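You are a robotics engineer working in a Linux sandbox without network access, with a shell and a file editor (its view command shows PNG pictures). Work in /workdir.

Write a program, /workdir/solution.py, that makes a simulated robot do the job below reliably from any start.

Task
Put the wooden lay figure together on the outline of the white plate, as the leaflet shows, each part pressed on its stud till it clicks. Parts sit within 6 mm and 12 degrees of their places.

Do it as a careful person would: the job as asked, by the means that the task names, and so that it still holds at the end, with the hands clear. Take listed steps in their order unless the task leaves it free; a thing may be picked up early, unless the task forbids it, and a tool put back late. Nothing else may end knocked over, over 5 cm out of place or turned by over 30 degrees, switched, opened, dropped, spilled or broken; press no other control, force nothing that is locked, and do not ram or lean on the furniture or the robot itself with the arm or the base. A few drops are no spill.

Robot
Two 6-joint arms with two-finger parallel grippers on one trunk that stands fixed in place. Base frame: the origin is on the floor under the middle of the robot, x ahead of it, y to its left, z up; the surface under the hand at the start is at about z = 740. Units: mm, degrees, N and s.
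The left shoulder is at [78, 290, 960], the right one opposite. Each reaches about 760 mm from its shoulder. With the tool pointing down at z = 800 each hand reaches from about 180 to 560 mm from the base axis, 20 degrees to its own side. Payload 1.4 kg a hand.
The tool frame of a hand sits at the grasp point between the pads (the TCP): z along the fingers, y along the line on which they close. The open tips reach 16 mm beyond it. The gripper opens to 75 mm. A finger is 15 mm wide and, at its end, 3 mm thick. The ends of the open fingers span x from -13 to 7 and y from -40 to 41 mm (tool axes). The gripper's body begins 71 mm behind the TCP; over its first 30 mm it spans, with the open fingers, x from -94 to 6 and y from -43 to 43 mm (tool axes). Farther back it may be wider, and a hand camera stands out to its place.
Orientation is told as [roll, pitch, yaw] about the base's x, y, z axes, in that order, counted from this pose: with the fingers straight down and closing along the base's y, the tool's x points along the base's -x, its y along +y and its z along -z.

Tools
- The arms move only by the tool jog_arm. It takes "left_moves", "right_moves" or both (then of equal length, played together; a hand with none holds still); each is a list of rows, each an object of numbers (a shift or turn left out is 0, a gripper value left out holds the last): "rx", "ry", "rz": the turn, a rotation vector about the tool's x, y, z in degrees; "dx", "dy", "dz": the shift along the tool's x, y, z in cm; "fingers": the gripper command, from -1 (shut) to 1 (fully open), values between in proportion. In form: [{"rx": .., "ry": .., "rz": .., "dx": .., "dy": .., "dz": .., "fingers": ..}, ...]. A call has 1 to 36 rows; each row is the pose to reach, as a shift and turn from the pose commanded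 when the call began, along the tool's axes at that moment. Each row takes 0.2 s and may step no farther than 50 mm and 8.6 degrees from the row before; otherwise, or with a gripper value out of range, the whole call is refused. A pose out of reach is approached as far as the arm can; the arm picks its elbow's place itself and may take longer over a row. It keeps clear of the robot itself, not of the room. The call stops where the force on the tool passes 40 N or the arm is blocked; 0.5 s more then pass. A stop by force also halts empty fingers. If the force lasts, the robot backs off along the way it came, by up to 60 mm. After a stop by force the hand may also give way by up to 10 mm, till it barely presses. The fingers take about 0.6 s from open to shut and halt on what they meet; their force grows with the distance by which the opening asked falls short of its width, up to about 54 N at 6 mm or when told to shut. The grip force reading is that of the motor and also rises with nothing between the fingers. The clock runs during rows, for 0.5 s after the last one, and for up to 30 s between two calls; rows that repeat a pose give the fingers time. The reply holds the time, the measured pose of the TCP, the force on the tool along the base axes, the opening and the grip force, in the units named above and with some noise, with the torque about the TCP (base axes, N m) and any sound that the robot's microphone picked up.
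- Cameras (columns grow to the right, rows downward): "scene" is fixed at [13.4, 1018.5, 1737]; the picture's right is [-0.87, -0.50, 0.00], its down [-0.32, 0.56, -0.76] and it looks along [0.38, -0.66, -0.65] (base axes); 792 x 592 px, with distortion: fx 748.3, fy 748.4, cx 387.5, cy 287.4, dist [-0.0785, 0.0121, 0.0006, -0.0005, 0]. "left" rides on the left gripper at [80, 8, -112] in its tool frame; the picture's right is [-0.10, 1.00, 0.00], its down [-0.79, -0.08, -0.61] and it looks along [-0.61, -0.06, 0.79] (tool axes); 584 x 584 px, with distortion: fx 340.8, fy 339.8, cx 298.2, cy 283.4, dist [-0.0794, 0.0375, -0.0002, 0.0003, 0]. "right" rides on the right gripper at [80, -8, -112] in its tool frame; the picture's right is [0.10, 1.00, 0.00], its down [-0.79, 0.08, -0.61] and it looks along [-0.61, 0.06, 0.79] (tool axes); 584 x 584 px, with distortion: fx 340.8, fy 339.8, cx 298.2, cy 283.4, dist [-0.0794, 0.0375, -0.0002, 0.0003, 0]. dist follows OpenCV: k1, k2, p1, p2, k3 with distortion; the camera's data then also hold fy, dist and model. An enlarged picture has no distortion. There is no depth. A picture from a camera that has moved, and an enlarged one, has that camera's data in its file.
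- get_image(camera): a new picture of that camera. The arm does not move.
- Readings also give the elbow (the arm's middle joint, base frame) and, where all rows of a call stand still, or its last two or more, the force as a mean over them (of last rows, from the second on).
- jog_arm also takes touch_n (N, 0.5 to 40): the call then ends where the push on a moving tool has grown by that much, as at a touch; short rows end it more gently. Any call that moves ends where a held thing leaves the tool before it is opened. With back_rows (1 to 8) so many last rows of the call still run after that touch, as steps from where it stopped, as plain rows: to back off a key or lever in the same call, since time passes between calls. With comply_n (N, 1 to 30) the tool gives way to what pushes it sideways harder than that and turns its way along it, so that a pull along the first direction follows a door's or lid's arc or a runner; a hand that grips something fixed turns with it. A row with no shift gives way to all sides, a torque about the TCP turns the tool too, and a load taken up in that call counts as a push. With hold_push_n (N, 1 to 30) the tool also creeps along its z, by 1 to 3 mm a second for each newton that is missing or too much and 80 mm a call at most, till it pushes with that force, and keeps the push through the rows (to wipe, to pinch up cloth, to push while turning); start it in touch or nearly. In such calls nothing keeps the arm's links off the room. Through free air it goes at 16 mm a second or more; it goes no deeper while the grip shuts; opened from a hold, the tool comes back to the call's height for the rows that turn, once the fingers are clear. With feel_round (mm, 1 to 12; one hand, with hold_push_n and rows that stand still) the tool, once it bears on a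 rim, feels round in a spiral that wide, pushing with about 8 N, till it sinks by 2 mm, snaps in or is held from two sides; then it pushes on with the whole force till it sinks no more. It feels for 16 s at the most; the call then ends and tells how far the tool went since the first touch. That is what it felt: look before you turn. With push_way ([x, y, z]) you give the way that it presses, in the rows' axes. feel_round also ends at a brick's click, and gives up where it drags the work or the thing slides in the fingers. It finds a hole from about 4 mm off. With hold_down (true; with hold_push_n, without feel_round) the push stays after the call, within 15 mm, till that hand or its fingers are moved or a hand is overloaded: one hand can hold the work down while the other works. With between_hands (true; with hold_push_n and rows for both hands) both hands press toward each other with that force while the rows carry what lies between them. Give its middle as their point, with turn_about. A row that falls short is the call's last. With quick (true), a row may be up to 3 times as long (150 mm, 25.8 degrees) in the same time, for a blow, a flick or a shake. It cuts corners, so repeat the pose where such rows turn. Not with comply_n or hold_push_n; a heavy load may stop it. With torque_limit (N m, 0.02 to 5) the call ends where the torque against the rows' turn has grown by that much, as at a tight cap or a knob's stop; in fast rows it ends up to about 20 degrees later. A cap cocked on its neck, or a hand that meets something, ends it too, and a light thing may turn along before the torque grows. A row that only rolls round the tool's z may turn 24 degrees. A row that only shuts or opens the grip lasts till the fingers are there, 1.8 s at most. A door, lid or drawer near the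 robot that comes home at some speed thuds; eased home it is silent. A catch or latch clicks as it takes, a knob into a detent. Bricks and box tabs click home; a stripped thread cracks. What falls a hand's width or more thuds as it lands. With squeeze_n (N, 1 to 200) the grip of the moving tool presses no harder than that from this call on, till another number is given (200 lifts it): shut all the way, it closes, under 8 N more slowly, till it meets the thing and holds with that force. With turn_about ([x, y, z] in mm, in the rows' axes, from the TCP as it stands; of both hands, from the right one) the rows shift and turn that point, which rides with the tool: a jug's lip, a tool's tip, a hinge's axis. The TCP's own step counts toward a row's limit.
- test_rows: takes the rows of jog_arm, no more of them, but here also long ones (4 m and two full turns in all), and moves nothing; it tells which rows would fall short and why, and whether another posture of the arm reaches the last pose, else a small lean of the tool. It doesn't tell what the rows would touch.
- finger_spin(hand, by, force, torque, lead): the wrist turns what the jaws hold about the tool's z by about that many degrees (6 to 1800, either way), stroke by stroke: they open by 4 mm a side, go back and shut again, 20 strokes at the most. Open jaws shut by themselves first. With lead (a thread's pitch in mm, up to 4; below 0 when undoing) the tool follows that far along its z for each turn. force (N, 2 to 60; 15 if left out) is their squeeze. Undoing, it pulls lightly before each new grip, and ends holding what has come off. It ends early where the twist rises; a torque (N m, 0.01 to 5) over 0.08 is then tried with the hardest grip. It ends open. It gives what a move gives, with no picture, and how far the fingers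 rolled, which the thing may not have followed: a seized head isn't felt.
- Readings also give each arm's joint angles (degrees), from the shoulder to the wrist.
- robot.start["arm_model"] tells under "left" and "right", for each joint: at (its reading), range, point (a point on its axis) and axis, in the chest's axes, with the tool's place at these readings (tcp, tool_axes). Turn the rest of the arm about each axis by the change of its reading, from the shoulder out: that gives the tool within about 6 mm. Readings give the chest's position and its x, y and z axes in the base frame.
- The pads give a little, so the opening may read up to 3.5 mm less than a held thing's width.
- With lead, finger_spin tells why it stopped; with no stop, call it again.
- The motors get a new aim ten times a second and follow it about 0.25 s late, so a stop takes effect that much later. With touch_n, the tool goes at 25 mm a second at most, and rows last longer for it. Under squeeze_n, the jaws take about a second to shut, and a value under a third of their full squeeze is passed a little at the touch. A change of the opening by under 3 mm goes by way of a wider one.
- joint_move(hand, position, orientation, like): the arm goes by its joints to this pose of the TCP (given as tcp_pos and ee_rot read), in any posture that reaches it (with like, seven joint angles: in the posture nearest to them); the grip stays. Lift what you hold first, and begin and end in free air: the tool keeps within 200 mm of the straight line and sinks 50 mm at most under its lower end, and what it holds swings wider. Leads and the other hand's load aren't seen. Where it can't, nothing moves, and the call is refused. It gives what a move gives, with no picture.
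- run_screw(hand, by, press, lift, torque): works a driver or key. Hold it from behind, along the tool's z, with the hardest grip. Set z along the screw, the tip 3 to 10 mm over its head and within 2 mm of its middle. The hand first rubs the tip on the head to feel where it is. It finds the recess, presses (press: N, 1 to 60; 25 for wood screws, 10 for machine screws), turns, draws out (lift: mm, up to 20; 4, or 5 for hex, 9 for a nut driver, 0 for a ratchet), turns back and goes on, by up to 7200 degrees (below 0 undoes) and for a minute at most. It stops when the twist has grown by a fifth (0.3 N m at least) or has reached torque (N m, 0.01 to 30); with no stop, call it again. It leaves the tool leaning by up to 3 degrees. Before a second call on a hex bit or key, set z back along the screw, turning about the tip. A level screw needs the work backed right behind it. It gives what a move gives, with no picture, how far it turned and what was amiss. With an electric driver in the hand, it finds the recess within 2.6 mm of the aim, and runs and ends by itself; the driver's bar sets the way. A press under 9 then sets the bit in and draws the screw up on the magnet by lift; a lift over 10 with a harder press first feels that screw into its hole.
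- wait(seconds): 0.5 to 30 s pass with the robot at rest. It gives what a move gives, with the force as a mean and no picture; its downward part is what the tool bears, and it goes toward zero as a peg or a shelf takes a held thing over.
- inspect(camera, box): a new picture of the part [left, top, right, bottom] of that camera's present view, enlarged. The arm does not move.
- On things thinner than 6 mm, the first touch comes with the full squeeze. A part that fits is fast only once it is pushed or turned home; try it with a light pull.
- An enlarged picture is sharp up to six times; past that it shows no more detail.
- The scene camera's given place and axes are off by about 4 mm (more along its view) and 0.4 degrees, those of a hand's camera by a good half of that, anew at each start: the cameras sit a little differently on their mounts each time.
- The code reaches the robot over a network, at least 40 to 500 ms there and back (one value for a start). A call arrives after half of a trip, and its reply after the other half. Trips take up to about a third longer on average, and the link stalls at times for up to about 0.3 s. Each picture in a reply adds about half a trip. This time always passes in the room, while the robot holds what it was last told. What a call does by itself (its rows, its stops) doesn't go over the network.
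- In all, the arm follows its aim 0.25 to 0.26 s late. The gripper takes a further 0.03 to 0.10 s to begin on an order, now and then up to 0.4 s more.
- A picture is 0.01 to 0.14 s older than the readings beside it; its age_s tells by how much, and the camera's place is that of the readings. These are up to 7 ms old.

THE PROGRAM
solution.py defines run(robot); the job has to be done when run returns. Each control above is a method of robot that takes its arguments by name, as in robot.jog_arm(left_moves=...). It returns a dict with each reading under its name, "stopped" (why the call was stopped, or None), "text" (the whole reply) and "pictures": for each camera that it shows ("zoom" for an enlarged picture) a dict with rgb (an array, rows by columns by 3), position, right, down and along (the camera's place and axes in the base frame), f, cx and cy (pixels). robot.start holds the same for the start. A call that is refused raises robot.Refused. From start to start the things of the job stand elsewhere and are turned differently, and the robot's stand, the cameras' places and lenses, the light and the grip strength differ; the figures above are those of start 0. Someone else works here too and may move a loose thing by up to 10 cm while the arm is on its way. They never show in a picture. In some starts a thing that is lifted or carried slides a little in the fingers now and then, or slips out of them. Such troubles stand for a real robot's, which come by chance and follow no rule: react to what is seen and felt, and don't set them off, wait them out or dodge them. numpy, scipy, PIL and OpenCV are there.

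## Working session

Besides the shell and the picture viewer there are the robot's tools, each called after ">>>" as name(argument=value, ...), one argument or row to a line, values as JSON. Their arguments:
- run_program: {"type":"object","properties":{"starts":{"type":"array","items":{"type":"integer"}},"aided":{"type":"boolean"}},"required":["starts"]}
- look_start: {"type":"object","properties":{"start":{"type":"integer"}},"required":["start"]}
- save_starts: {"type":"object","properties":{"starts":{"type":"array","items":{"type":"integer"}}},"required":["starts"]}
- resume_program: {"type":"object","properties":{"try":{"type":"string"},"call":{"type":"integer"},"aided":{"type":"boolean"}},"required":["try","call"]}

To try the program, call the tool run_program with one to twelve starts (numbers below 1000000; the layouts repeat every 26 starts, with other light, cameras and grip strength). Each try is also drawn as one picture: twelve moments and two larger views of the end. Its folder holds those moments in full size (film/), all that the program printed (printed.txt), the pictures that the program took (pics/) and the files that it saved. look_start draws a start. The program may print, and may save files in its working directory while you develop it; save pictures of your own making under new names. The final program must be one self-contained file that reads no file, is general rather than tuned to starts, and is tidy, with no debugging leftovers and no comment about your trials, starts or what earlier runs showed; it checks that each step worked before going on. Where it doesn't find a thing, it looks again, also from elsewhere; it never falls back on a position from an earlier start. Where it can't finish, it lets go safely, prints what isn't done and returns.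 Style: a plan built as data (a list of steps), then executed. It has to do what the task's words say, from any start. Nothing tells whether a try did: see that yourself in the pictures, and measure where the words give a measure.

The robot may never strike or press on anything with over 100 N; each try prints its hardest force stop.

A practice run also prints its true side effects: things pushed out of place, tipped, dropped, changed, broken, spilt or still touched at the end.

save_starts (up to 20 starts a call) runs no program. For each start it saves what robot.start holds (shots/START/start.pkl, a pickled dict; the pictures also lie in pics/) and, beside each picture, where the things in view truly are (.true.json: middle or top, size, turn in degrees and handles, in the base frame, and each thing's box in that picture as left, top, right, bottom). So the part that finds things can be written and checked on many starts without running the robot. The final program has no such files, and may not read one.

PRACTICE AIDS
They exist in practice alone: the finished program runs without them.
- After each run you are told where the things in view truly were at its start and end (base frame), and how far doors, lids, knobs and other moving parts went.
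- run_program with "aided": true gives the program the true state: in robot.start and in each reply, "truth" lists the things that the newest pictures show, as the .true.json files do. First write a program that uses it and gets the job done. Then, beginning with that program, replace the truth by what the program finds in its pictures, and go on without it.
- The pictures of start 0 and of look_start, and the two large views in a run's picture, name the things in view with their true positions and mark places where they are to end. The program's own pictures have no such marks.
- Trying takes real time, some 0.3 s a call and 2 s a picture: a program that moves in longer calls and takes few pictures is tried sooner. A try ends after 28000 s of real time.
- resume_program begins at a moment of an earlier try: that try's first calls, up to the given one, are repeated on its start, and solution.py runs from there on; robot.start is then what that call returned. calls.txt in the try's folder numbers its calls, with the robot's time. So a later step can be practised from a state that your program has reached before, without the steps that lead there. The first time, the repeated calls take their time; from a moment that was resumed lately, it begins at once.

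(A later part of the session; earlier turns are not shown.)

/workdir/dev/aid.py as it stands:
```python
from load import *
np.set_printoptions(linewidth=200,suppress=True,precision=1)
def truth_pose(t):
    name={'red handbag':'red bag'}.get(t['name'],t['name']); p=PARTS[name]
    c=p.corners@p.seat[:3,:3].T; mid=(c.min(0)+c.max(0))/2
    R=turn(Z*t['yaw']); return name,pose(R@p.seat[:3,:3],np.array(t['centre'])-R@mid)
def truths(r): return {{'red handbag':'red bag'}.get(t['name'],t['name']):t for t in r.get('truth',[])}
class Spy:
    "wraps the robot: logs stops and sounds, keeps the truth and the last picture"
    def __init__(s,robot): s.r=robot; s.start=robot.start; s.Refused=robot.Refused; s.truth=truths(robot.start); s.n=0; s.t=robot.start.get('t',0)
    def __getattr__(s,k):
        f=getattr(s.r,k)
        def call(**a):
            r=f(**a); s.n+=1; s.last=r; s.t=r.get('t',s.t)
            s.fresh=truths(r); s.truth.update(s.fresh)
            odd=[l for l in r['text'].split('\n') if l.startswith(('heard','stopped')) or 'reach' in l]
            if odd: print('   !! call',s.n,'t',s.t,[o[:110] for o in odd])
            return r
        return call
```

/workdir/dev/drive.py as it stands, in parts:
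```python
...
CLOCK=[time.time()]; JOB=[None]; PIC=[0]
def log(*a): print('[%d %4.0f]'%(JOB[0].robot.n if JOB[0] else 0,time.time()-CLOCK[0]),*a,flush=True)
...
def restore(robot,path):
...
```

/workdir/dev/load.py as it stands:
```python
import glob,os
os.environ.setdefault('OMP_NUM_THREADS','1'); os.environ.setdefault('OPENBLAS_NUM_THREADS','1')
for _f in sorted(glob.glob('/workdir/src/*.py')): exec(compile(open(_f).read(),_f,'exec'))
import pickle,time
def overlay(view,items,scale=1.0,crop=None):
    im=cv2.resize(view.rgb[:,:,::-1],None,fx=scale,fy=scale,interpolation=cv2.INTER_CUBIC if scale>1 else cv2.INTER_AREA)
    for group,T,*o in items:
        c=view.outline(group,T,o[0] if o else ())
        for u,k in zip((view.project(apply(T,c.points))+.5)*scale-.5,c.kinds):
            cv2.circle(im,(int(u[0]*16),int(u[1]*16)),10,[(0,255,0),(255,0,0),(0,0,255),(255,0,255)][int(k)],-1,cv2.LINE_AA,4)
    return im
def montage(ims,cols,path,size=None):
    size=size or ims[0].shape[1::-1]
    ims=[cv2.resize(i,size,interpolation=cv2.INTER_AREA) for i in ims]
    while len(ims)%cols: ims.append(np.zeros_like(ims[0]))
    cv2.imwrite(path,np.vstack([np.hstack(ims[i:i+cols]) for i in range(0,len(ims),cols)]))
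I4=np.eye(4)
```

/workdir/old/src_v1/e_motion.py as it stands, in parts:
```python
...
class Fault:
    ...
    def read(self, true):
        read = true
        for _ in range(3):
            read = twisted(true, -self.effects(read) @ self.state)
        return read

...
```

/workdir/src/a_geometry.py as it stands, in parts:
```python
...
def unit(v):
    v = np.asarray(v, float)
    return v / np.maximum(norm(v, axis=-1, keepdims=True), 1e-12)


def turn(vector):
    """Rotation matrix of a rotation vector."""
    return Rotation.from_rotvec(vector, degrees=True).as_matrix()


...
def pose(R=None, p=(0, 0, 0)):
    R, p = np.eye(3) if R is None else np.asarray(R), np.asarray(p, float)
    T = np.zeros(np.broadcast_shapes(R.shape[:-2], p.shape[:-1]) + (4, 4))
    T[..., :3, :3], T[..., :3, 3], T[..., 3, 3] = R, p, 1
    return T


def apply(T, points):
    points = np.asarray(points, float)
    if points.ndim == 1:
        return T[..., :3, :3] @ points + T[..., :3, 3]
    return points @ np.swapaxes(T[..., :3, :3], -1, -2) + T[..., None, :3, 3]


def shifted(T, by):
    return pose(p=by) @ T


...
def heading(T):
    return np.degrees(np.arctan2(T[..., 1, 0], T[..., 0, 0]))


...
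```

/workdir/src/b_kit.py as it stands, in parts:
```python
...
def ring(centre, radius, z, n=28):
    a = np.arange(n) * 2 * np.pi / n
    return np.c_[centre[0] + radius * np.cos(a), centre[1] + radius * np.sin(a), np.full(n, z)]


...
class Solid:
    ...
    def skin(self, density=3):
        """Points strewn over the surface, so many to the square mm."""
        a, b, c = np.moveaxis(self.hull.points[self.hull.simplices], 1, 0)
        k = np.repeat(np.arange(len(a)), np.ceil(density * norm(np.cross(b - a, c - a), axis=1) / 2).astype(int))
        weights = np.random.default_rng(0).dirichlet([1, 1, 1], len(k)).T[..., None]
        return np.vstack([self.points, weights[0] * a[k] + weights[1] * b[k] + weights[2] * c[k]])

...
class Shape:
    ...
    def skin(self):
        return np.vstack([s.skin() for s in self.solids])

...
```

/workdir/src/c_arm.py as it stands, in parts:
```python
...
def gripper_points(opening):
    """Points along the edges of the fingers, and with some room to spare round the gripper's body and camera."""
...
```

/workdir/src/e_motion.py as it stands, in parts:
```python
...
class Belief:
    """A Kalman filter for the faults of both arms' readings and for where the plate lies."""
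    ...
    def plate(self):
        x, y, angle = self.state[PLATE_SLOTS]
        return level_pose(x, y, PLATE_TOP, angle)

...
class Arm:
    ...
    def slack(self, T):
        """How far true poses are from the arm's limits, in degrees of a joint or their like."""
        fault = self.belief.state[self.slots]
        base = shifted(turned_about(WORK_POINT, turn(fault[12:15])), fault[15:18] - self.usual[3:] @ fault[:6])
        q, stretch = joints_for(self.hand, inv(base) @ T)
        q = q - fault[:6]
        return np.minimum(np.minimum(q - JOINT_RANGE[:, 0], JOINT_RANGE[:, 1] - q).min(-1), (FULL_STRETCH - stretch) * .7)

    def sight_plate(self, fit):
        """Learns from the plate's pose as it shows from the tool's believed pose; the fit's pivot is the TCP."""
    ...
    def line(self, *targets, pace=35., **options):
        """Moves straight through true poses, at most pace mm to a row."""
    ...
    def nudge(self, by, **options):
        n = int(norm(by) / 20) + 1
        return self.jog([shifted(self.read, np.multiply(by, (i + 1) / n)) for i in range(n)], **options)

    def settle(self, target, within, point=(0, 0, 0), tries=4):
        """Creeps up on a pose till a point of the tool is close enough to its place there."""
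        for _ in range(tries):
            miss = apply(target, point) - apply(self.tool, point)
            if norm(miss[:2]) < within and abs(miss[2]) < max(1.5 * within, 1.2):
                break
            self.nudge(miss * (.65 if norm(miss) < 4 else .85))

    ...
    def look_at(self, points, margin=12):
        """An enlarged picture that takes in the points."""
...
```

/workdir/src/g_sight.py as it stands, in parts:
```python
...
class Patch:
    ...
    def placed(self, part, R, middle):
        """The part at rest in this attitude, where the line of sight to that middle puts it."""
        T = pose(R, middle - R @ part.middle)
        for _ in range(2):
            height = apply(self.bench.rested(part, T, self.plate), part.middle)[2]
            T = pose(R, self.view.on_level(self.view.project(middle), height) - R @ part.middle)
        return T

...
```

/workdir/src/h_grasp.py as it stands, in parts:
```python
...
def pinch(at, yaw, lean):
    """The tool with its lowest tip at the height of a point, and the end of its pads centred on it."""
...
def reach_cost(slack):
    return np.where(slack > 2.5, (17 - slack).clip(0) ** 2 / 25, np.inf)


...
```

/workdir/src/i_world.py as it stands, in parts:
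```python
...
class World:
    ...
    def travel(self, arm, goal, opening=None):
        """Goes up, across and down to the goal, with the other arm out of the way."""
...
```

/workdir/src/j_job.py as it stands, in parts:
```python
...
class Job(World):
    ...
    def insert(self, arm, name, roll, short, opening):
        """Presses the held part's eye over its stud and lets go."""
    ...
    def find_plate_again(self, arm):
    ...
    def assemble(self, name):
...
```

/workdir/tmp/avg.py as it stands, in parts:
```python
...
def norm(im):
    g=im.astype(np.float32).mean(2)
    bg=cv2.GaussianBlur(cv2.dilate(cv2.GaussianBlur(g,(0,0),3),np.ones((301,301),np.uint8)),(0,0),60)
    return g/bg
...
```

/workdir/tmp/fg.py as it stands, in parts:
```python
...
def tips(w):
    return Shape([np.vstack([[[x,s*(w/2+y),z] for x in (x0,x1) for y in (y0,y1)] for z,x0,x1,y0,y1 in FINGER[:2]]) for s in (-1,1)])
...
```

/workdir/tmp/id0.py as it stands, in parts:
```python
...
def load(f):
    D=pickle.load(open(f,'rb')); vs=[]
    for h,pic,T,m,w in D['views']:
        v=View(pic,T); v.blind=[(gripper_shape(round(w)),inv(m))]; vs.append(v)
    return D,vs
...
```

View /workdir/runs/018_start8/film.png

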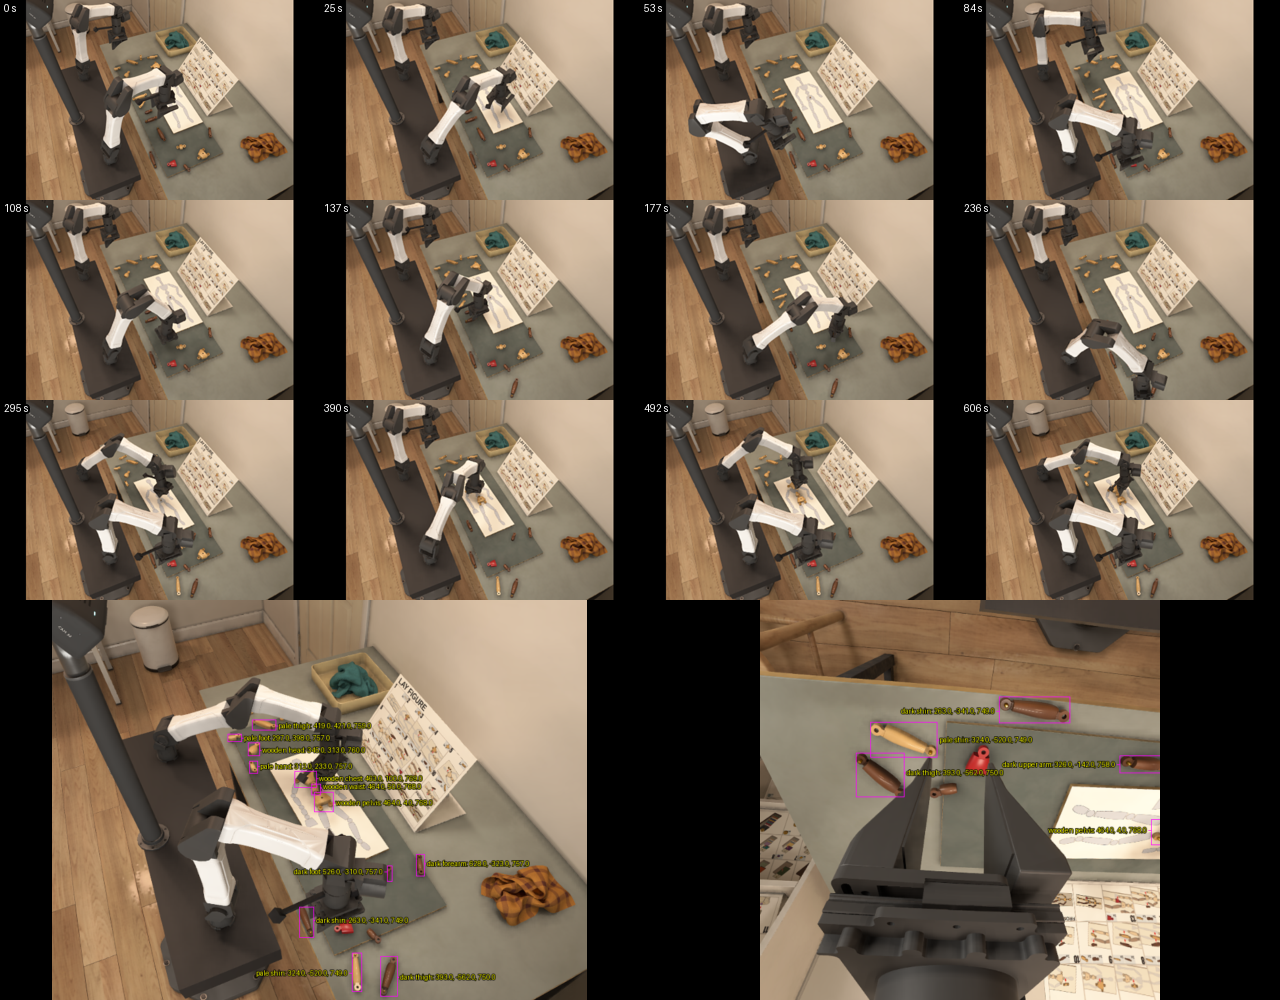

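```bash
cd /workdir; grep -rh "heard" runs/*/printed.txt runs/*/log.txt | sed 's/.*heard/heard/' | cut -c1-80 | sort | uniq -c; ls runs/018_start8; sed -n 290,300p runs/018_start8/calls.txt | cut -c1-250; python -c "
import json,glob
f=sorted(glob.glob('runs/018_start8/pics/*true*'))
print(len(f))
f=glob.glob('shots/0/pics/*true*')[0]
print(json.load(open(f))[:2] if isinstance(json.load(open(f)),list) else list(json.load(open(f)).items())[:2])"; sed -n '/STEP 1/,$p' runs/018_start11/log.txt | tail -42 | cut -c1-200
```

```text
      4 heard: pop']
      6 heard: snap']
      1 heard: snap, pop']
      1 heard: thud', 'stopped in row 19 (right hand): the held thing left the tool; the
calls.txt
ck
dbg
film
film.png
log.txt
pics
printed.txt
solution.py
290 506.3 s inspect
291 507.8 s jog_arm
292 509.0 s jog_arm
293 510.2 s jog_arm
294 511.4 s jog_arm
295 511.9 s inspect
296 513.9 s jog_arm
297 515.8 s jog_arm
298 516.2 s inspect
299 519.2 s jog_arm
300 519.6 s inspect
0
[('time_s', 0.0), ('things', [{'name': 'wooden pelvis', 'centre': [662.0, -299.0, 759.0], 'size': [71.0, 54.0, 20.0], 'yaw': -72.0, 'tilt': 0, 'foot_top_z': [749.0, 769.0], 'box': [417, 189, 440, 210]}, {'name': 'wooden waist', 'centre': [484.0, -369.0, 755.0], 'size': [52.0, 26.0, 19.0], 'yaw': 173.0, 'tilt': 31, 'foot_top_z': [738.0, 771.0]}, {'name': 'wooden chest', 'centre': [641.0, 499.0, 760.0], 'size': [80.0, 93.0, 22.0], 'yaw': -8.0, 'tilt': 0, 'foot_top_z': [749.0, 771.0], 'box': [194, 423, 241, 467]}, {'name': 'wooden neck', 'centre': [329.0, 247.0, 751.0], 'size': [46.0, 18.0, 17.0], 'yaw': 127.0, 'tilt': 30, 'foot_top_z': [731.0, 771.0], 'box': [445, 401, 461, 426]}, {'name': 'wooden head', 'centre': [490.0, 382.0, 760.0], 'size': [55.0, 30.0, 22.0], 'yaw': -28.0, 'tilt': 0, 'foot_top_z': [749.0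, 771.0], 'box': [318, 414, 343, 444]}, {'name': 'pale thigh', 'centre': [402.0, 306.0, 759.0], 'size': [97.0, 29.0, 20.0], 'yaw': -171.0, 'tilt': 0, 'foot_top_z': [749.0, 769.0], 'box': [373, 402, 425, 434]}, {'name': 'pale shin', 'centre': [402.0, 186.0, 758.0], 'size': [98.0, 21.0, 18.0], 'yaw': -177.0, 'tilt': 0, 'foot_top_z': [749.0, 767.0], 'box': [407, 357, 457, 387]}, {'name': 'pale foot', 'centre': [660.0, 395.0, 757.0], 'size': [46.0, 27.0, 16.0], 'yaw': 156.0, 'tilt': 0, 'foot_top_z': [749.0, 765.0], 'box': [237, 381, 250, 407]}, {'name': 'pale upper arm', 'centre': [393.0, 416.0, 758.0], 'size': [66.0, 52.0, 18.0], 'yaw': -170.0, 'tilt': 0, 'foot_top_z': [749.0, 767.0], 'box': [354, 446, 385, 488]}, {'name': 'pale forearm', 'centre': [355.0, 122.0, 757.0], 'size': [70.0, 20.0, 17.0], 'yaw': -26.0, 'tilt': 0, 'foot_top_z': [749.0, 766.0], 'box': [456, 347, 486, 370]}, {'name': 'pale hand', 'centre': [402.0, 245.0, 757.0], 'size': [58.0, 16.0, 16.0], 'yaw': 180.0, 'tilt': 0, 'foot_top_z': [749.0, 765.0], 'box': [400, 383, 431, 405]}, {'name': 'dark thigh', 'centre': [604.0, -205.0, 759.0], 'size': [94.0, 42.0, 20.0], 'yaw': 155.0, 'tilt': 0, 'foot_top_z': [749.0, 769.0], 'box': [413, 216, 451, 238]}, {'name': 'dark shin', 'centre': [512.0, -260.0, 758.0], 'size': [97.0, 26.0, 18.0], 'yaw': -93.0, 'tilt': 0, 'foot_top_z': [749.0, 767.0]}, {'name': 'dark foot', 'centre': [410.0, 55.0, 757.0], 'size': [47.0, 25.0, 16.0], 'yaw': 164.0, 'tilt': 0, 'foot_top_z': [749.0, 765.0], 'box': [448, 318, 471, 335]}, {'name': 'dark upper arm', 'centre': [324.0, -106.0, 749.0], 'size': [64.0, 55.0, 18.0], 'yaw': -143.0, 'tilt': 0, 'foot_top_z': [740.0, 758.0], 'box': [520, 287, 545, 306]}, {'name': 'dark forearm', 'centre': [431.0, -295.0, 757.0], 'size': [67.0, 34.0, 17.0], 'yaw':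 -39.0, 'tilt': 0, 'foot_top_z': [749.0, 766.0]}])]
[114  251]    grip 0.0 -> 15.7 [0.  0.2 2.8]
[116  255]    load True 0.82/261 [-0.4  0.3  0.7  0.4 -0.3 -0.1]
[116  256]    spot cost 2.4 [544. 353. 749.]
[118  263]    load True 0.85/265 [ 0.2 -0.3 -0.   0.2  0.   0.1]
[120  268]    grip 25.9 -> 25.5 [-0.8 -0.5  0.1]
[122  271]    refit pale forearm 0.82/356 [-0.1  0.1  0.1  0.4  1.1  2.4]
[122  272]    spot cost 1.7 [458. 418. 749.]
[122  272]  plan pale hand left at [419. 137. 750.] tilt 0 tip [23.1 -0.   3. ] lean -0 w 16.0 open 32.0 cost 0.0 slack 44 staged
[125  278]    refit pale hand 0.79/343 [-0.6  0.6  0.2 -0.3  1.1  0.6]
[129  283]    grip 0.0 -> 14.6 [-1.8  0.3  0.4]
[131  287]    load True 0.75/249 [-1.8  0.3  0.6  0.   0.1  0.3]
[131  288]    spot cost 2.1 [508. 502. 740.]
[133  298]    load True 0.78/248 [-0.9 -0.1  0.1  0.1 -0.2 -0.1]
[135  303]    grip 25.0 -> 24.5 [-0.2 -0.1  0.4]
[137  307]    refit pale hand 0.76/335 [ 0.  -0.1  0.   0.8 -0.6  2.8]
[137  307]    spot cost 4.1 [ 461. -597.  740.]
[137  307]  plan pale shin right at [365. 177. 751.] tilt 0 tip [28.4  0.   6.2] lean 40 w 20.0 open 36.0 cost 2.0 slack 30 staged
[140  318]    refit pale shin 0.71/364 [ 0.6  0.4 -0.2 -1.3 -1.2 -1. ]
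[143  323]    grip 0.0 -> 17.5 [-1.7 -2.6  0.2]
[145  326]    load True 0.49/271 [-4.7 -0.3  1.1 -0.   0.1  1.7]
[145  327]    spot cost 5.5 [ 461. -576.  740.]
   !! call 146 t 222.3 ['heard: thud', 'stopped in row 19 (right hand): the held thing left the tool; the commanded pose is now the measured one']
[146  334]  SEARCH pale shin [ 563. -331.  749.]
[148  338]    sight r True 0.94/1362 [-0.1  0.  -0.1  0.3 -0.3 -0.4]
[150  341]    study [ 574. -159.  755.] [('pale shin', 0.7, 0.82, 154), ('pale thigh', 0.39, 0.61, 25)]
[150  341] SETBACK the pale shin slipped out of the fingers
[150  341]  plan pale shin right at [ 530. -183.  774.] tilt 154 tip [31.4 -2.2 10. ] lean -20 w 22.8 open 38.8 cost 0.4 slack 38 direct
[152  345]    refit pale shin 0.77/431 [-0.2 -0.2  0.1 -0.6 -1.3  0.4]
[156  350]    grip 0.0 -> 20.0 [0.3 0.4 3. ]
[158  354]    load True 0.66/366 [ 2.2 -0.2  0.3  0.4  0.7  0.1]
[158  354]    spot cost inf None
[158  354] SETBACK there is nowhere to put the pale shin
Traceback (most recent call last):
  File "/workdir/dev/drive.py", line 80, in drive
    try: getattr(job,step)(*args); break
         ~~~~~~~~~~~~~~~~~^^^^^^^
  File "/workdir/src/j_job.py", line 301, in clear_the_way
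    self.put_down(arm, grasp, later)
    ~~~~~~~~~~~~~^^^^^^^^^^^^^^^^^^^
  File "/workdir/src/j_job.py", line 147, in put_down
    raise Setback(f"there is nowhere to put the {part.name}")
load.Setback: there is nowhere to put the pale shin
```

```bash
cd /workdir; ls runs/018_start8/ck; cat > dev/lab.py <<'EOF'
from drive import *
import drive as D
def begin(robot,path):
    robot=Spy(robot); CLOCK[0]=time.time(); job,i=restore(robot,path); JOB[0]=job; job.strays=[]
    job.out=open('log.txt','w'); job.real=sys.stdout; sys.stdout=job.out
    return job
def end(job):
    job.out.flush(); sys.stdout=job.real; print('sounds',job.sounds)
def poke(job,arm,name,at,steps,step=1.,until=None,yaw=None):
    part=PARTS[name]; top=part.skin[norm(part.skin[:,:2]-at,axis=1)<3,2].max(); T=job.plate@job.placed[name]
    yaw=-heading(T) if yaw is None else yaw
    local=inv(job.plate)@T@pinch((*at,top),yaw,0)
    job.travel(arm,shifted(job.plate@local,22*Z),0)
    job.sight_plate(arm,arm.look_at(apply(T,ring((0,0),60,0)),20),6,.5)
    target=job.plate@local
    arm.line(shifted(target,4*Z),pace=8); arm.settle(shifted(target,2.5*Z),.8,FINGER_TIP*Z)
    n=len(job.sounds); log('POKE',name,at,'F0',arm.force)
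    for i in range(steps):
        arm.nudge(-step*Z); log('   poke',i,'tip',apply(arm.tool,16*Z)-apply(target,16*Z),'F',arm.force)
        if until and until in job.sounds[n:]: break
    arm.nudge(25*Z)
def peek(job,arm,names,tag,lean=35,yaw=0):
    "zoomed oblique pictures of joints"
    ims=[]; mid=np.mean([apply(job.plate@job.placed[n],[0,0,12]) for n in names],0)
    R=turn(yaw*Z)@turn(-lean*Y)@DOWN; ray=arm.camera[:3,:3]@unit([0,(150-arm.lens[1][1])/arm.lens[0],1])
    T=pose(R,mid-R@(175*ray+arm.camera[:3,3])); log('peek low',apply(T,gripper_points(75.))[:,2].min(),'slack',arm.slack(T))
    job.travel(arm,T,75); job.sight_plate(arm,arm.look_at(mid+ring((0,0),70,0),20),6,.5)
    for n in names:
        v=arm.look_at(apply(job.plate@job.placed[n],[[0,0,12.]]),0); ims.append(v.rgb[:,:,::-1].copy())
        pickle.dump((v.rgb,v.f,v.centre,v.T,job.plate,job.placed),open('peek_%s_%s.pkl'%(tag,n.replace(' ','_')),'wb'))
    montage(ims,len(ims),'peek_%s.jpg'%tag)
EOF
cat > solution.py <<'EOF'
import sys; sys.path.insert(0,'/workdir/dev')
from lab import *
def run(robot):
    job=begin(robot,'/workdir/runs/018_start8/ck/05_0246.pkl'); arm=job.arms[0]; P,W='wooden pelvis','wooden waist'
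    try:
        peek(job,arm,[P,W],'a',0)
        poke(job,arm,W,(36,0),14,1.,'pop')
        poke(job,arm,P,(25,18),14,1.,'pop')
        poke(job,arm,W,(15,0),14,1.,'pop')
        poke(job,arm,P,(-9,0),16,1.,'pop')
        peek(job,arm,[P,W],'b',0)
    except Exception: traceback.print_exc(file=job.out)
    end(job)
EOF
```

```text
01_0064.pkl
02_0155.pkl
03_0169.pkl
04_0210.pkl
05_0246.pkl
```

>>> resume_program(
  try="018_start8",
  call=246,
  aided=true,
)

```text
start 8: the program ran to its end; ended at 430 s after 7 calls; force stops 1, the hardest at 40 N; side effects: none; picture: runs/019_start8/film.png
truly, at the start (base frame, mm): wooden pelvis middle [517.0, -426.0, 759.0], turned 16.0 degrees; wooden waist middle [433.0, -337.0, 758.0], turned -16.0 degrees; wooden chest middle [562.0, 310.0, 760.0], turned -179.0 degrees; wooden neck middle [496.0, 441.0, 757.0], turned 67.0 degrees; wooden head middle [345.0, 313.0, 760.0], turned 34.0 degrees; pale thigh middle [419.0, 421.0, 759.0], turned 141.0 degrees; pale shin middle [352.0, 86.0, 758.0], turned -177.0 degrees; pale foot middle [297.0, 398.0, 757.0], turned -169.0 degrees; pale upper arm middle [577.0, 412.0, 758.0], turned -159.0 degrees; pale forearm middle [345.0, 25.0, 757.0], turned 38.0 degrees; pale hand middle [352.0, 145.0, 757.0], turned -180.0 degrees; dark thigh middle [365.0, -220.0, 759.0], turned 74.0 degrees; dark shin middle [263.0, -341.0, 749.0], turned -87.0 degrees; dark foot middle [360.0, -45.0, 757.0], turned 164.0 degrees; dark upper arm middle [352.0, -105.0, 758.0], turned 141.0 degrees; dark forearm middle [628.0, -323.0, 757.0], turned 82.0 degrees
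truly, at the end (base frame, mm): wooden pelvis middle [444.0, 14.0, 780.0], turned -101.0 degrees; wooden waist middle [462.0, 33.0, 768.0], turned -90.0 degrees; wooden chest middle [562.0, 310.0, 760.0], turned -179.0 degrees; wooden neck middle [496.0, 441.0, 757.0], turned 67.0 degrees; wooden head middle [345.0, 313.0, 760.0], turned 34.0 degrees; pale thigh middle [419.0, 421.0, 759.0], turned 141.0 degrees; pale shin middle [323.0, -521.0, 749.0], turned 71.0 degrees; pale foot middle [297.0, 398.0, 757.0], turned -169.0 degrees; pale upper arm middle [577.0, 412.0, 758.0], turned -159.0 degrees; pale forearm middle [375.0, 508.0, 748.0], turned 17.0 degrees; pale hand middle [312.0, 232.0, 757.0], turned 89.0 degrees; dark thigh middle [393.0, -561.0, 750.0], turned -153.0 degrees; dark shin middle [263.0, -341.0, 749.0], turned -87.0 degrees; dark foot middle [527.0, -310.0, 757.0], turned -151.0 degrees; dark upper arm middle [326.0, -143.0, 758.0], turned -129.0 degrees; dark forearm middle [628.0, -323.0, 757.0], turned 82.0 degrees
sounds ['snap', 'snap']
```

```bash
cd /workdir; d=$(ls -d runs/* | tail -1); echo $d; cut -c1-150 $d/log.txt
```

```text
runs/019_start8
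[247    2] peek low 810.5125889552793 slack -10.690686600696345
   !! call 249 t 425.6 ["left hand out of reach, approached as far as the arm can: row 13 (row 13: the arm can't take that pose from th"]
[250    9]    sight l False 0.09/1599 [0. 0. 0. 0. 0. 0.]
   !! call 253 t 430.1 ['stopped in row 2 (left hand): the force on the tool passed its limit at 40 N (the readings are from after the ']
Traceback (most recent call last):
  File "solution.py", line 7, in run
    poke(job,arm,W,(36,0),14,1.,'pop')
    ~~~~^^^^^^^^^^^^^^^^^^^^^^^^^^^^^^
  File "/workdir/dev/lab.py", line 13, in poke
    job.travel(arm,shifted(job.plate@local,22*Z),0)
    ~~~~~~~~~~^^^^^^^^^^^^^^^^^^^^^^^^^^^^^^^^^^^^^
  File "/workdir/src/i_world.py", line 64, in travel
    raise Setback(f"the {arm.hand} arm was stopped on its way")
load.Setback: the left arm was stopped on its way
```

```bash
cd /workdir; sed -i "s/o\[:110\]/o[:400]/" dev/aid.py; cat > solution.py <<'EOF'
import sys; sys.path.insert(0,'/workdir/dev')
from lab import *
def run(robot):
    job=begin(robot,'/workdir/runs/018_start8/ck/05_0246.pkl'); arm=job.arms[0]; P,W='wooden pelvis','wooden waist'
    try:
        peek(job,arm,[P,W],'a',35,-20)
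        poke(job,arm,W,(36,0),14,1.,'pop',yaw=60)
        poke(job,arm,P,(25,18),14,1.,'pop',yaw=60)
        poke(job,arm,W,(15,0),14,1.,'pop',yaw=60)
        poke(job,arm,P,(-9,0),16,1.,'pop',yaw=60)
        peek(job,arm,[P,W],'b',35,-20)
        arm.nudge(100*Z); a=arm.read
        arm.nudge(150*X); log(arm.read[:3,3]-a[:3,3]); arm.nudge(-20*X); log(arm.read[:3,3]-a[:3,3]); arm.nudge(-130*X); log(arm.read[:3,3]-a[:3,3])
    except Exception: traceback.print_exc(file=job.out)
    end(job)
EOF
python - <<'EOF'
import sys; sys.path.insert(0,'dev')
from load import *
st,i,n=pickle.load(open('runs/018_start8/ck/05_0246.pkl','rb'))
b=Belief(); vars(b).update(st['belief']); a=Arm.__new__(Arm); vars(a).update(st['arms'][0]); a.belief=b
for name,at in (('wooden waist',(36,0)),('wooden pelvis',(25,18)),('wooden pelvis',(-9,0))):
    T=b.plate@st['placed'][name]; print(heading(T),[(y,round(float(a.slack(T@pinch((*at,20),y,0))))) for y in range(-180,180,30)])
EOF
```

```text
88.13700192911607 [(-180, 35), (-150, 30), (-120, 26), (-90, 30), (-60, 35), (-30, 33), (0, 2), (30, -30), (60, -63), (90, -28), (120, 4), (150, 34)]
-86.448734529166 [(-180, -12), (-150, -44), (-120, -47), (-90, -15), (-60, 16), (-30, 2), (0, -11), (30, -19), (60, -19), (90, -13), (120, 0), (150, 15)]
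-86.448734529166 [(-180, -10), (-150, -42), (-120, -49), (-90, -16), (-60, 15), (-30, 28), (0, 15), (30, 6), (60, 5), (90, 12), (120, 24), (150, 21)]
```

```bash
cd /workdir; python - <<'EOF'
s=open('dev/lab.py').read()
s=s.replace("""    yaw=-heading(T) if yaw is None else yaw
    local=inv(job.plate)@T@pinch((*at,top),yaw,0)
""","""    tips=np.array([T@pinch((*at,top),y,l) for y in range(0,360,15) for l in (0,10,20,30)])
    cost=3*(1-tips[:,2,2]**2)+reach_cost(arm.slack(tips)); local=inv(job.plate)@tips[cost.argmin()]
""")
open('dev/lab.py','w').write(s)
EOF
sed -i 's/,yaw=60//' solution.py
```

```text
(no output)
```

>>> resume_program(
  try="018_start8",
  call=246,
  aided=true,
)

```text
start 8: the program ran to its end; ended at 556 s after 98 calls; force stops 0; side effects: none; picture: runs/020_start8/film.png
truly, at the start (base frame, mm): wooden pelvis middle [517.0, -426.0, 759.0], turned 16.0 degrees; wooden waist middle [433.0, -337.0, 758.0], turned -16.0 degrees; wooden chest middle [562.0, 310.0, 760.0], turned -179.0 degrees; wooden neck middle [496.0, 441.0, 757.0], turned 67.0 degrees; wooden head middle [345.0, 313.0, 760.0], turned 34.0 degrees; pale thigh middle [419.0, 421.0, 759.0], turned 141.0 degrees; pale shin middle [352.0, 86.0, 758.0], turned -177.0 degrees; pale foot middle [297.0, 398.0, 757.0], turned -169.0 degrees; pale upper arm middle [577.0, 412.0, 758.0], turned -159.0 degrees; pale forearm middle [345.0, 25.0, 757.0], turned 38.0 degrees; pale hand middle [352.0, 145.0, 757.0], turned -180.0 degrees; dark thigh middle [365.0, -220.0, 759.0], turned 74.0 degrees; dark shin middle [263.0, -341.0, 749.0], turned -87.0 degrees; dark foot middle [360.0, -45.0, 757.0], turned 164.0 degrees; dark upper arm middle [352.0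, -105.0, 758.0], turned 141.0 degrees; dark forearm middle [628.0, -323.0, 757.0], turned 82.0 degrees
truly, at the end (base frame, mm): wooden pelvis middle [435.0, -1.0, 768.0], turned -68.0 degrees; wooden waist middle [466.0, 54.0, 767.0], turned -89.0 degrees; wooden head middle [345.0, 313.0, 760.0], turned 34.0 degrees; pale thigh middle [419.0, 421.0, 759.0], turned 141.0 degrees; pale shin middle [323.0, -521.0, 749.0], turned 71.0 degrees; pale foot middle [297.0, 398.0, 757.0], turned -169.0 degrees; pale forearm middle [375.0, 508.0, 748.0], turned 17.0 degrees; pale hand middle [312.0, 232.0, 757.0], turned 89.0 degrees; dark thigh middle [393.0, -561.0, 750.0], turned -153.0 degrees; dark shin middle [263.0, -341.0, 749.0], turned -87.0 degrees; dark foot middle [527.0, -310.0, 757.0], turned -151.0 degrees; dark upper arm middle [326.0, -143.0, 758.0], turned -129.0 degrees; dark forearm middle [628.0, -323.0, 757.0], turned 82.0 degrees; dark hand middle [406.0, -459.0, 757.0], turned 88.0 degrees; red handbag middle [341.0, -406.0, 757.0], turned -7.0 degrees; white posing plate middle [471.0, -8.0, 760.0], turned -88.0 degrees
sounds ['snap', 'snap']
```

```bash
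cd /workdir; d=$(ls -d runs/* | tail -1); echo $d; cut -c1-450 $d/log.txt
```

```text
runs/020_start8
[247    2] peek low 816.5146617692124 slack 72.71199907036926
[250    8]    sight l True 0.66/1853 [-0.  -0.1  0.3 -1.7 -2.7 -0.5]
[254   18]    sight l True 0.70/1117 [-0.1  0.1 -0.1  0.4 -4.1 -0.2]
[256   21] POKE wooden waist (36, 0) F0 [-2.1  1.1 -0.5]
[257   22]    poke 0 tip [0.5 0.5 2.5] F [ 0.2 -0.5  0.2]
[258   23]    poke 1 tip [0.  1.  1.1] F [ 0.9 -0.9  0.9]
[259   24]    poke 2 tip [-0.   1.2  1. ] F [-0.3  0.6  1.2]
[260   26]    poke 3 tip [-0.   0.7 -0.1] F [-2.4  1.   1.2]
[261   29]    poke 4 tip [-0.3  0.3 -0.3] F [-2.2  0.5  3.3]
[262   32]    poke 5 tip [-0.2  0.7 -0.6] F [-0.6 -0.1  4.6]
[263   34]    poke 6 tip [ 0.   1.  -0.8] F [-0.3 -1.   6.8]
[264   37]    poke 7 tip [ 0.1  1.2 -0.6] F [ 1.6 -2.8  8.7]
[265   39]    poke 8 tip [ 0.   1.3 -1.1] F [-1.1 -0.5  8.6]
[266   42]    poke 9 tip [-0.   1.4 -1.2] F [ 2.2 -2.3 11.4]
[267   44]    poke 10 tip [-0.1  1.5 -1.2] F [ 1.4 -2.8 11.6]
[268   47]    poke 11 tip [ 0.2  1.6 -1.9] F [-0.9 -1.5 11.2]
[269   49]    poke 12 tip [ 0.2  1.6 -1.9] F [ 0.  -0.7 12.1]
[270   51]    poke 13 tip [ 0.2  1.8 -2.2] F [-0.1 -2.  14.8]
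[273   60]    sight l True 0.56/1349 [-0.2  0.1  0.1 -2.5 -2.5 -0.4]
[276   67] POKE wooden pelvis (25, 18) F0 [-1.4  0.2  0.7]
[277   69]    poke 0 tip [-0.3 -0.6  1.8] F [-2.5  1.6  0.7]
[278   71]    poke 1 tip [-0.2 -0.9  1.8] F [0.1 0.1 0.4]
[279   74]    poke 2 tip [-1.   0.7 -2.4] F [ 1.5 -2.7 -0.6]
[280   77]    poke 3 tip [-0.9  0.3 -4. ] F [-1.4  1.7 -0.3]
[281   79]    poke 4 tip [-0.9  0.  -4.1] F [-2.   1.7  0.5]
[282   81]    poke 5 tip [-1.2  0.6 -6.6] F [-1.6  0.6  0.2]
[283   84]    poke 6 tip [-0.8  0.1 -6.1] F [-1.7  0.6  0. ]
[284   86]    poke 7 tip [-0.3  0.4 -6.6] F [-1.9  1.1 -0.3]
[285   88]    poke 8 tip [ 0.6  0.5 -7.9] F [-3.3  1.5 -0.3]
[286   90]    poke 9 tip [ 0.7  0.4 -7.7] F [-2.4  1.5  0.6]
[287   92]    poke 10 tip [ 0.4 -0.  -7.8] F [ 0.1 -0.4 -0.2]
[288   94]    poke 11 tip [ 1.  -0.6 -9.3] F [ 1.4 -1.3  0.5]
[289   96]    poke 12 tip [  0.6   0.3 -10.4] F [ 0.6 -0.7  0.2]
[290   99]    poke 13 tip [  0.3   1.1 -13.3] F [ 1.8 -1.2  0.4]
[293  107]    sight l True 0.66/1114 [-0.1  0.1 -0.2  0.3 -2.1 -0.5]
[296  112] POKE wooden waist (15, 0) F0 [-0.9 -0.7  0.3]
[297  114]    poke 0 tip [-0.   0.   2.5] F [-0.6  1.2  0.5]
[298  115]    poke 1 tip [ 0.8 -0.4  1.4] F [-2.9  2.  -0.9]
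[299  116]    poke 2 tip [ 1.  -0.7  1. ] F [-1.   0.1  0.2]
[300  117]    poke 3 tip [ 0.6 -0.1 -0. ] F [ 1.2 -1.4  3.6]
[301  120]    poke 4 tip [ 0.4 -0.1 -0.2] F [ 0.  -0.3  1.6]
[302  122]    poke 5 tip [ 0.1 -0.4 -0.4] F [ 1.  -1.2  3.8]
[303  124]    poke 6 tip [ 0.7  0.3 -0.7] F [ 2.3 -2.5  7.6]
[304  127]    poke 7 tip [ 0.2  0.1 -1.2] F [-2.5  1.4  5.2]
[305  129]    poke 8 tip [-0.2 -0.5 -1.2] F [ 2.6 -2.5  8.6]
[306  132]    poke 9 tip [ 0.   0.1 -1.6] F [ 2.1 -2.1  8.8]
[307  134]    poke 10 tip [ 0.   0.2 -1.6] F [ 1.2 -2.3  8. ]
[308  136]    poke 11 tip [ 0.4  0.6 -2. ] F [-0.7 -0.1  9.6]
[309  139]    poke 12 tip [ 0.4  0.8 -2.2] F [ 0.5 -1.8 11.2]
[310  141]    poke 13 tip [ 0.1  0.6 -2.4] F [ 3.1 -2.8 14.1]
[313  150]    sight l False 0.50/1372 [0. 0. 0. 0. 0. 0.]
[318  163] POKE wooden pelvis (-9, 0) F0 [-1.2  2.8 24.9]
[319  165]    poke 0 tip [-5.2 -2.6  4.6] F [-0.2  1.6 24.6]
[320  167]    poke 1 tip [-6.3 -2.5  4.1] F [ 0.6  2.4 25.5]
[321  169]    poke 2 tip [  4.7   8.6 -18.4] F [-0.5  0.2  1.8]
[322  170]    poke 3 tip [  4.9   8.5 -19.1] F [ 2.1 -0.7  0.8]
[323  171]    poke 4 tip [  5.3   8.4 -20. ] F [-0.4  0.2  1.2]
[324  174]    poke 5 tip [  5.    8.1 -20.3] F [ 2.6 -1.4  5.6]
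[325  176]    poke 6 tip [  4.4   8.1 -20.8] F [ 1.5 -0.7  6.2]
[326  179]    poke 7 tip [  4.4   8.  -21. ] F [0.8 0.2 7. ]
[327  181]    poke 8 tip [  4.4   8.2 -21.2] F [ 3.3 -0.5  9.4]
[328  184]    poke 9 tip [  4.4   8.1 -21.4] F [ 2.3 -0.1 10.5]
[329  186]    poke 10 tip [  4.3   8.1 -21.7] F [ 2.2 -0.1 12.2]
[330  188]    poke 11 tip [  4.3   8.1 -21.8] F [ 3.   0.3 12. ]
[331  190]    poke 12 tip [  4.1   7.9 -22.2] F [-2.   2.8  9.1]
[332  193]    poke 13 tip [  4.1   7.8 -22.2] F [-1.7  3.5 10.9]
[333  195]    poke 14 tip [  4.1   7.8 -22.2] F [-1.4  3.5 11.4]
[334  198]    poke 15 tip [  4.1   8.2 -22.4] F [ 2.6  1.3 14.7]
[335  200] peek low 816.5146617692124 slack 74.16583538775816
[338  208]    sight l True 0.64/1767 [-0.  -0.1  0.2  0.3  3.1 -0.4]
   !! call 342 t 551.9 ['left hand out of reach, approached as far as the arm can: row 8 (row 8: the arm is stretched; short by 7.0 mm and 0.0 degrees)']
[342  216] [145.   -1.7   6.1]
[343  217] [121.4   0.8  -3.7]
[344  220] [-5.9 -0.9 -0.3]
```

View /workdir/runs/020_start8/peek_a.jpg

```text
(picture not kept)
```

```bash
cd /workdir; cat > solution.py <<'EOF'
import sys; sys.path.insert(0,'/workdir/dev')
from lab import *
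def run(robot):
    job=begin(robot,'/workdir/runs/018_start8/ck/03_0169.pkl'); arm=job.arms[0]; P,W='wooden pelvis','wooden waist'
    try:
        job.find_plate_again(arm)
        job.assemble(P); job.assemble(W); arm=job.arms[0]
        peek(job,arm,[P,W],'a',35,-20)
        poke(job,arm,W,(36,0),13,1.,'pop')
        poke(job,arm,P,(25,18),13,1.,'pop')
        poke(job,arm,W,(15,0),13,1.,'pop')
        poke(job,arm,P,(-9,0),16,1.,'pop')
        peek(job,arm,[P,W],'b',35,-20)
    except Exception: traceback.print_exc(file=job.out)
    end(job)
EOF
```

```text
(no output)
```

>>> resume_program(
  try="018_start8",
  call=169,
  aided=true,
)

```text
start 8: the program ran to its end; ended at 343 s after 28 calls; force stops 0; side effects: none; picture: runs/021_start8/film.png
truly, at the start (base frame, mm): wooden pelvis middle [517.0, -426.0, 759.0], turned 16.0 degrees; wooden waist middle [433.0, -337.0, 758.0], turned -16.0 degrees; wooden chest middle [562.0, 310.0, 760.0], turned -179.0 degrees; wooden neck middle [496.0, 441.0, 757.0], turned 67.0 degrees; wooden head middle [345.0, 313.0, 760.0], turned 34.0 degrees; pale thigh middle [419.0, 421.0, 759.0], turned 141.0 degrees; pale shin middle [352.0, 86.0, 758.0], turned -177.0 degrees; pale foot middle [297.0, 398.0, 757.0], turned -169.0 degrees; pale upper arm middle [577.0, 412.0, 758.0], turned -159.0 degrees; pale forearm middle [345.0, 25.0, 757.0], turned 38.0 degrees; pale hand middle [352.0, 145.0, 757.0], turned -180.0 degrees; dark thigh middle [365.0, -220.0, 759.0], turned 74.0 degrees; dark shin middle [263.0, -341.0, 749.0], turned -87.0 degrees; dark foot middle [360.0, -45.0, 757.0], turned 164.0 degrees; dark upper arm middle [352.0, -105.0, 758.0], turned 141.0 degrees;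 dark forearm middle [628.0, -323.0, 757.0], turned 82.0 degrees
truly, at the end (base frame, mm): wooden pelvis middle [444.0, -78.0, 768.0], turned 135.0 degrees; wooden waist middle [433.0, -337.0, 758.0], turned -16.0 degrees; wooden chest middle [562.0, 310.0, 760.0], turned -179.0 degrees; wooden neck middle [496.0, 441.0, 757.0], turned 67.0 degrees; wooden head middle [345.0, 313.0, 760.0], turned 34.0 degrees; pale thigh middle [419.0, 421.0, 759.0], turned 141.0 degrees; pale shin middle [323.0, -521.0, 749.0], turned 71.0 degrees; pale foot middle [297.0, 398.0, 757.0], turned -169.0 degrees; pale upper arm middle [577.0, 412.0, 758.0], turned -159.0 degrees; pale forearm middle [375.0, 508.0, 748.0], turned 17.0 degrees; pale hand middle [312.0, 232.0, 757.0], turned 89.0 degrees; dark thigh middle [393.0, -561.0, 750.0], turned -153.0 degrees; dark shin middle [263.0, -341.0, 749.0], turned -87.0 degrees; dark foot middle [527.0, -310.0, 757.0], turned -151.0 degrees; dark upper arm middle [326.0, -143.0, 758.0], turned -129.0 degrees; dark forearm middle [628.0, -323.0, 757.0], turned 82.0 degrees
sounds []
```

```bash
cd /workdir; d=$(ls -d runs/* | tail -1); echo $d; grep -v "load True\|sight . True" $d/log.txt | cut -c1-150
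```

```text
runs/021_start8
[172    5]    spot cost 1.0 [ 426. -190.  758.]
[172    5]  plan wooden pelvis right at [ 520. -429.  750.] tilt 0 tip [3.9 0.  3.5] lean -0 w 54.0 open 70.0 cost 0.0 slack 16 staged
[175   15]    refit wooden pelvis 0.81/567 [-0.1  0.5  0.   0.7  0.1  0.8]
[178   21]    grip 0.0 -> 52.7 [3.5 0.  3.7]
[180   26]    spot cost 1.4 [441. -81. 758.]
[184   42]    grip 63.0 -> 63.0 [0.5 0.8 0. ]
[186   45]    refit wooden pelvis 0.73/554 [ 0.1 -0.4  0.1 -1.1  1.2  1.3]
[186   45]  plan wooden pelvis right at [441. -79. 759.] tilt 0 tip [ 6.5 -0.   4.4] lean 10 w 54.0 open 70.0 cost 0.1 slack 44 direct
[189   54]    refit wooden pelvis 0.60/609 [-0.2  0.3 -0.2  0.6 -1.1 -0.6]
[192   60]    grip 0.0 -> 52.8 [-0.7  0.8  2.1]
[194   64]    load False 0.44/528 [ 0.  0. -0.  0.  0.  0.]
[196   67]    grip 70.0 -> 69.7 [ 1.5 -0.2 -0.9]
Traceback (most recent call last):
  File "solution.py", line 7, in run
    job.assemble(P); job.assemble(W); arm=job.arms[0]
    ~~~~~~~~~~~~^^^
  File "/workdir/src/j_job.py", line 348, in assemble
    arm, grasp, limit = self.pick(name)
                        ~~~~~~~~~^^^^^^
  File "/workdir/src/j_job.py", line 114, in pick
    raise Setback(f"the {name} doesn't show in the hand")
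load.Setback: the wooden pelvis doesn't show in the hand
```

```bash
cd /workdir; ls runs/021_start8/dbg; python - <<'EOF'
import sys; sys.path.insert(0,'dev')
from load import *
fs=['runs/021_start8/dbg/0189_refit_wooden_pelvis.jpg','runs/021_start8/dbg/0194_load_wooden_pelvis.jpg','runs/018_start8/dbg/0235_load_wooden_waist.jpg','runs/018_start8/dbg/0280_load_wooden_chest.jpg']
montage([cv2.imread(f) for f in fs],2,'tmp/m.jpg')
EOF
```

```text
0175_refit_wooden_pelvis.jpg
0180_load_wooden_pelvis.jpg
0182_load_wooden_pelvis.jpg
0186_refit_wooden_pelvis.jpg
0189_refit_wooden_pelvis.jpg
0194_load_wooden_pelvis.jpg
```

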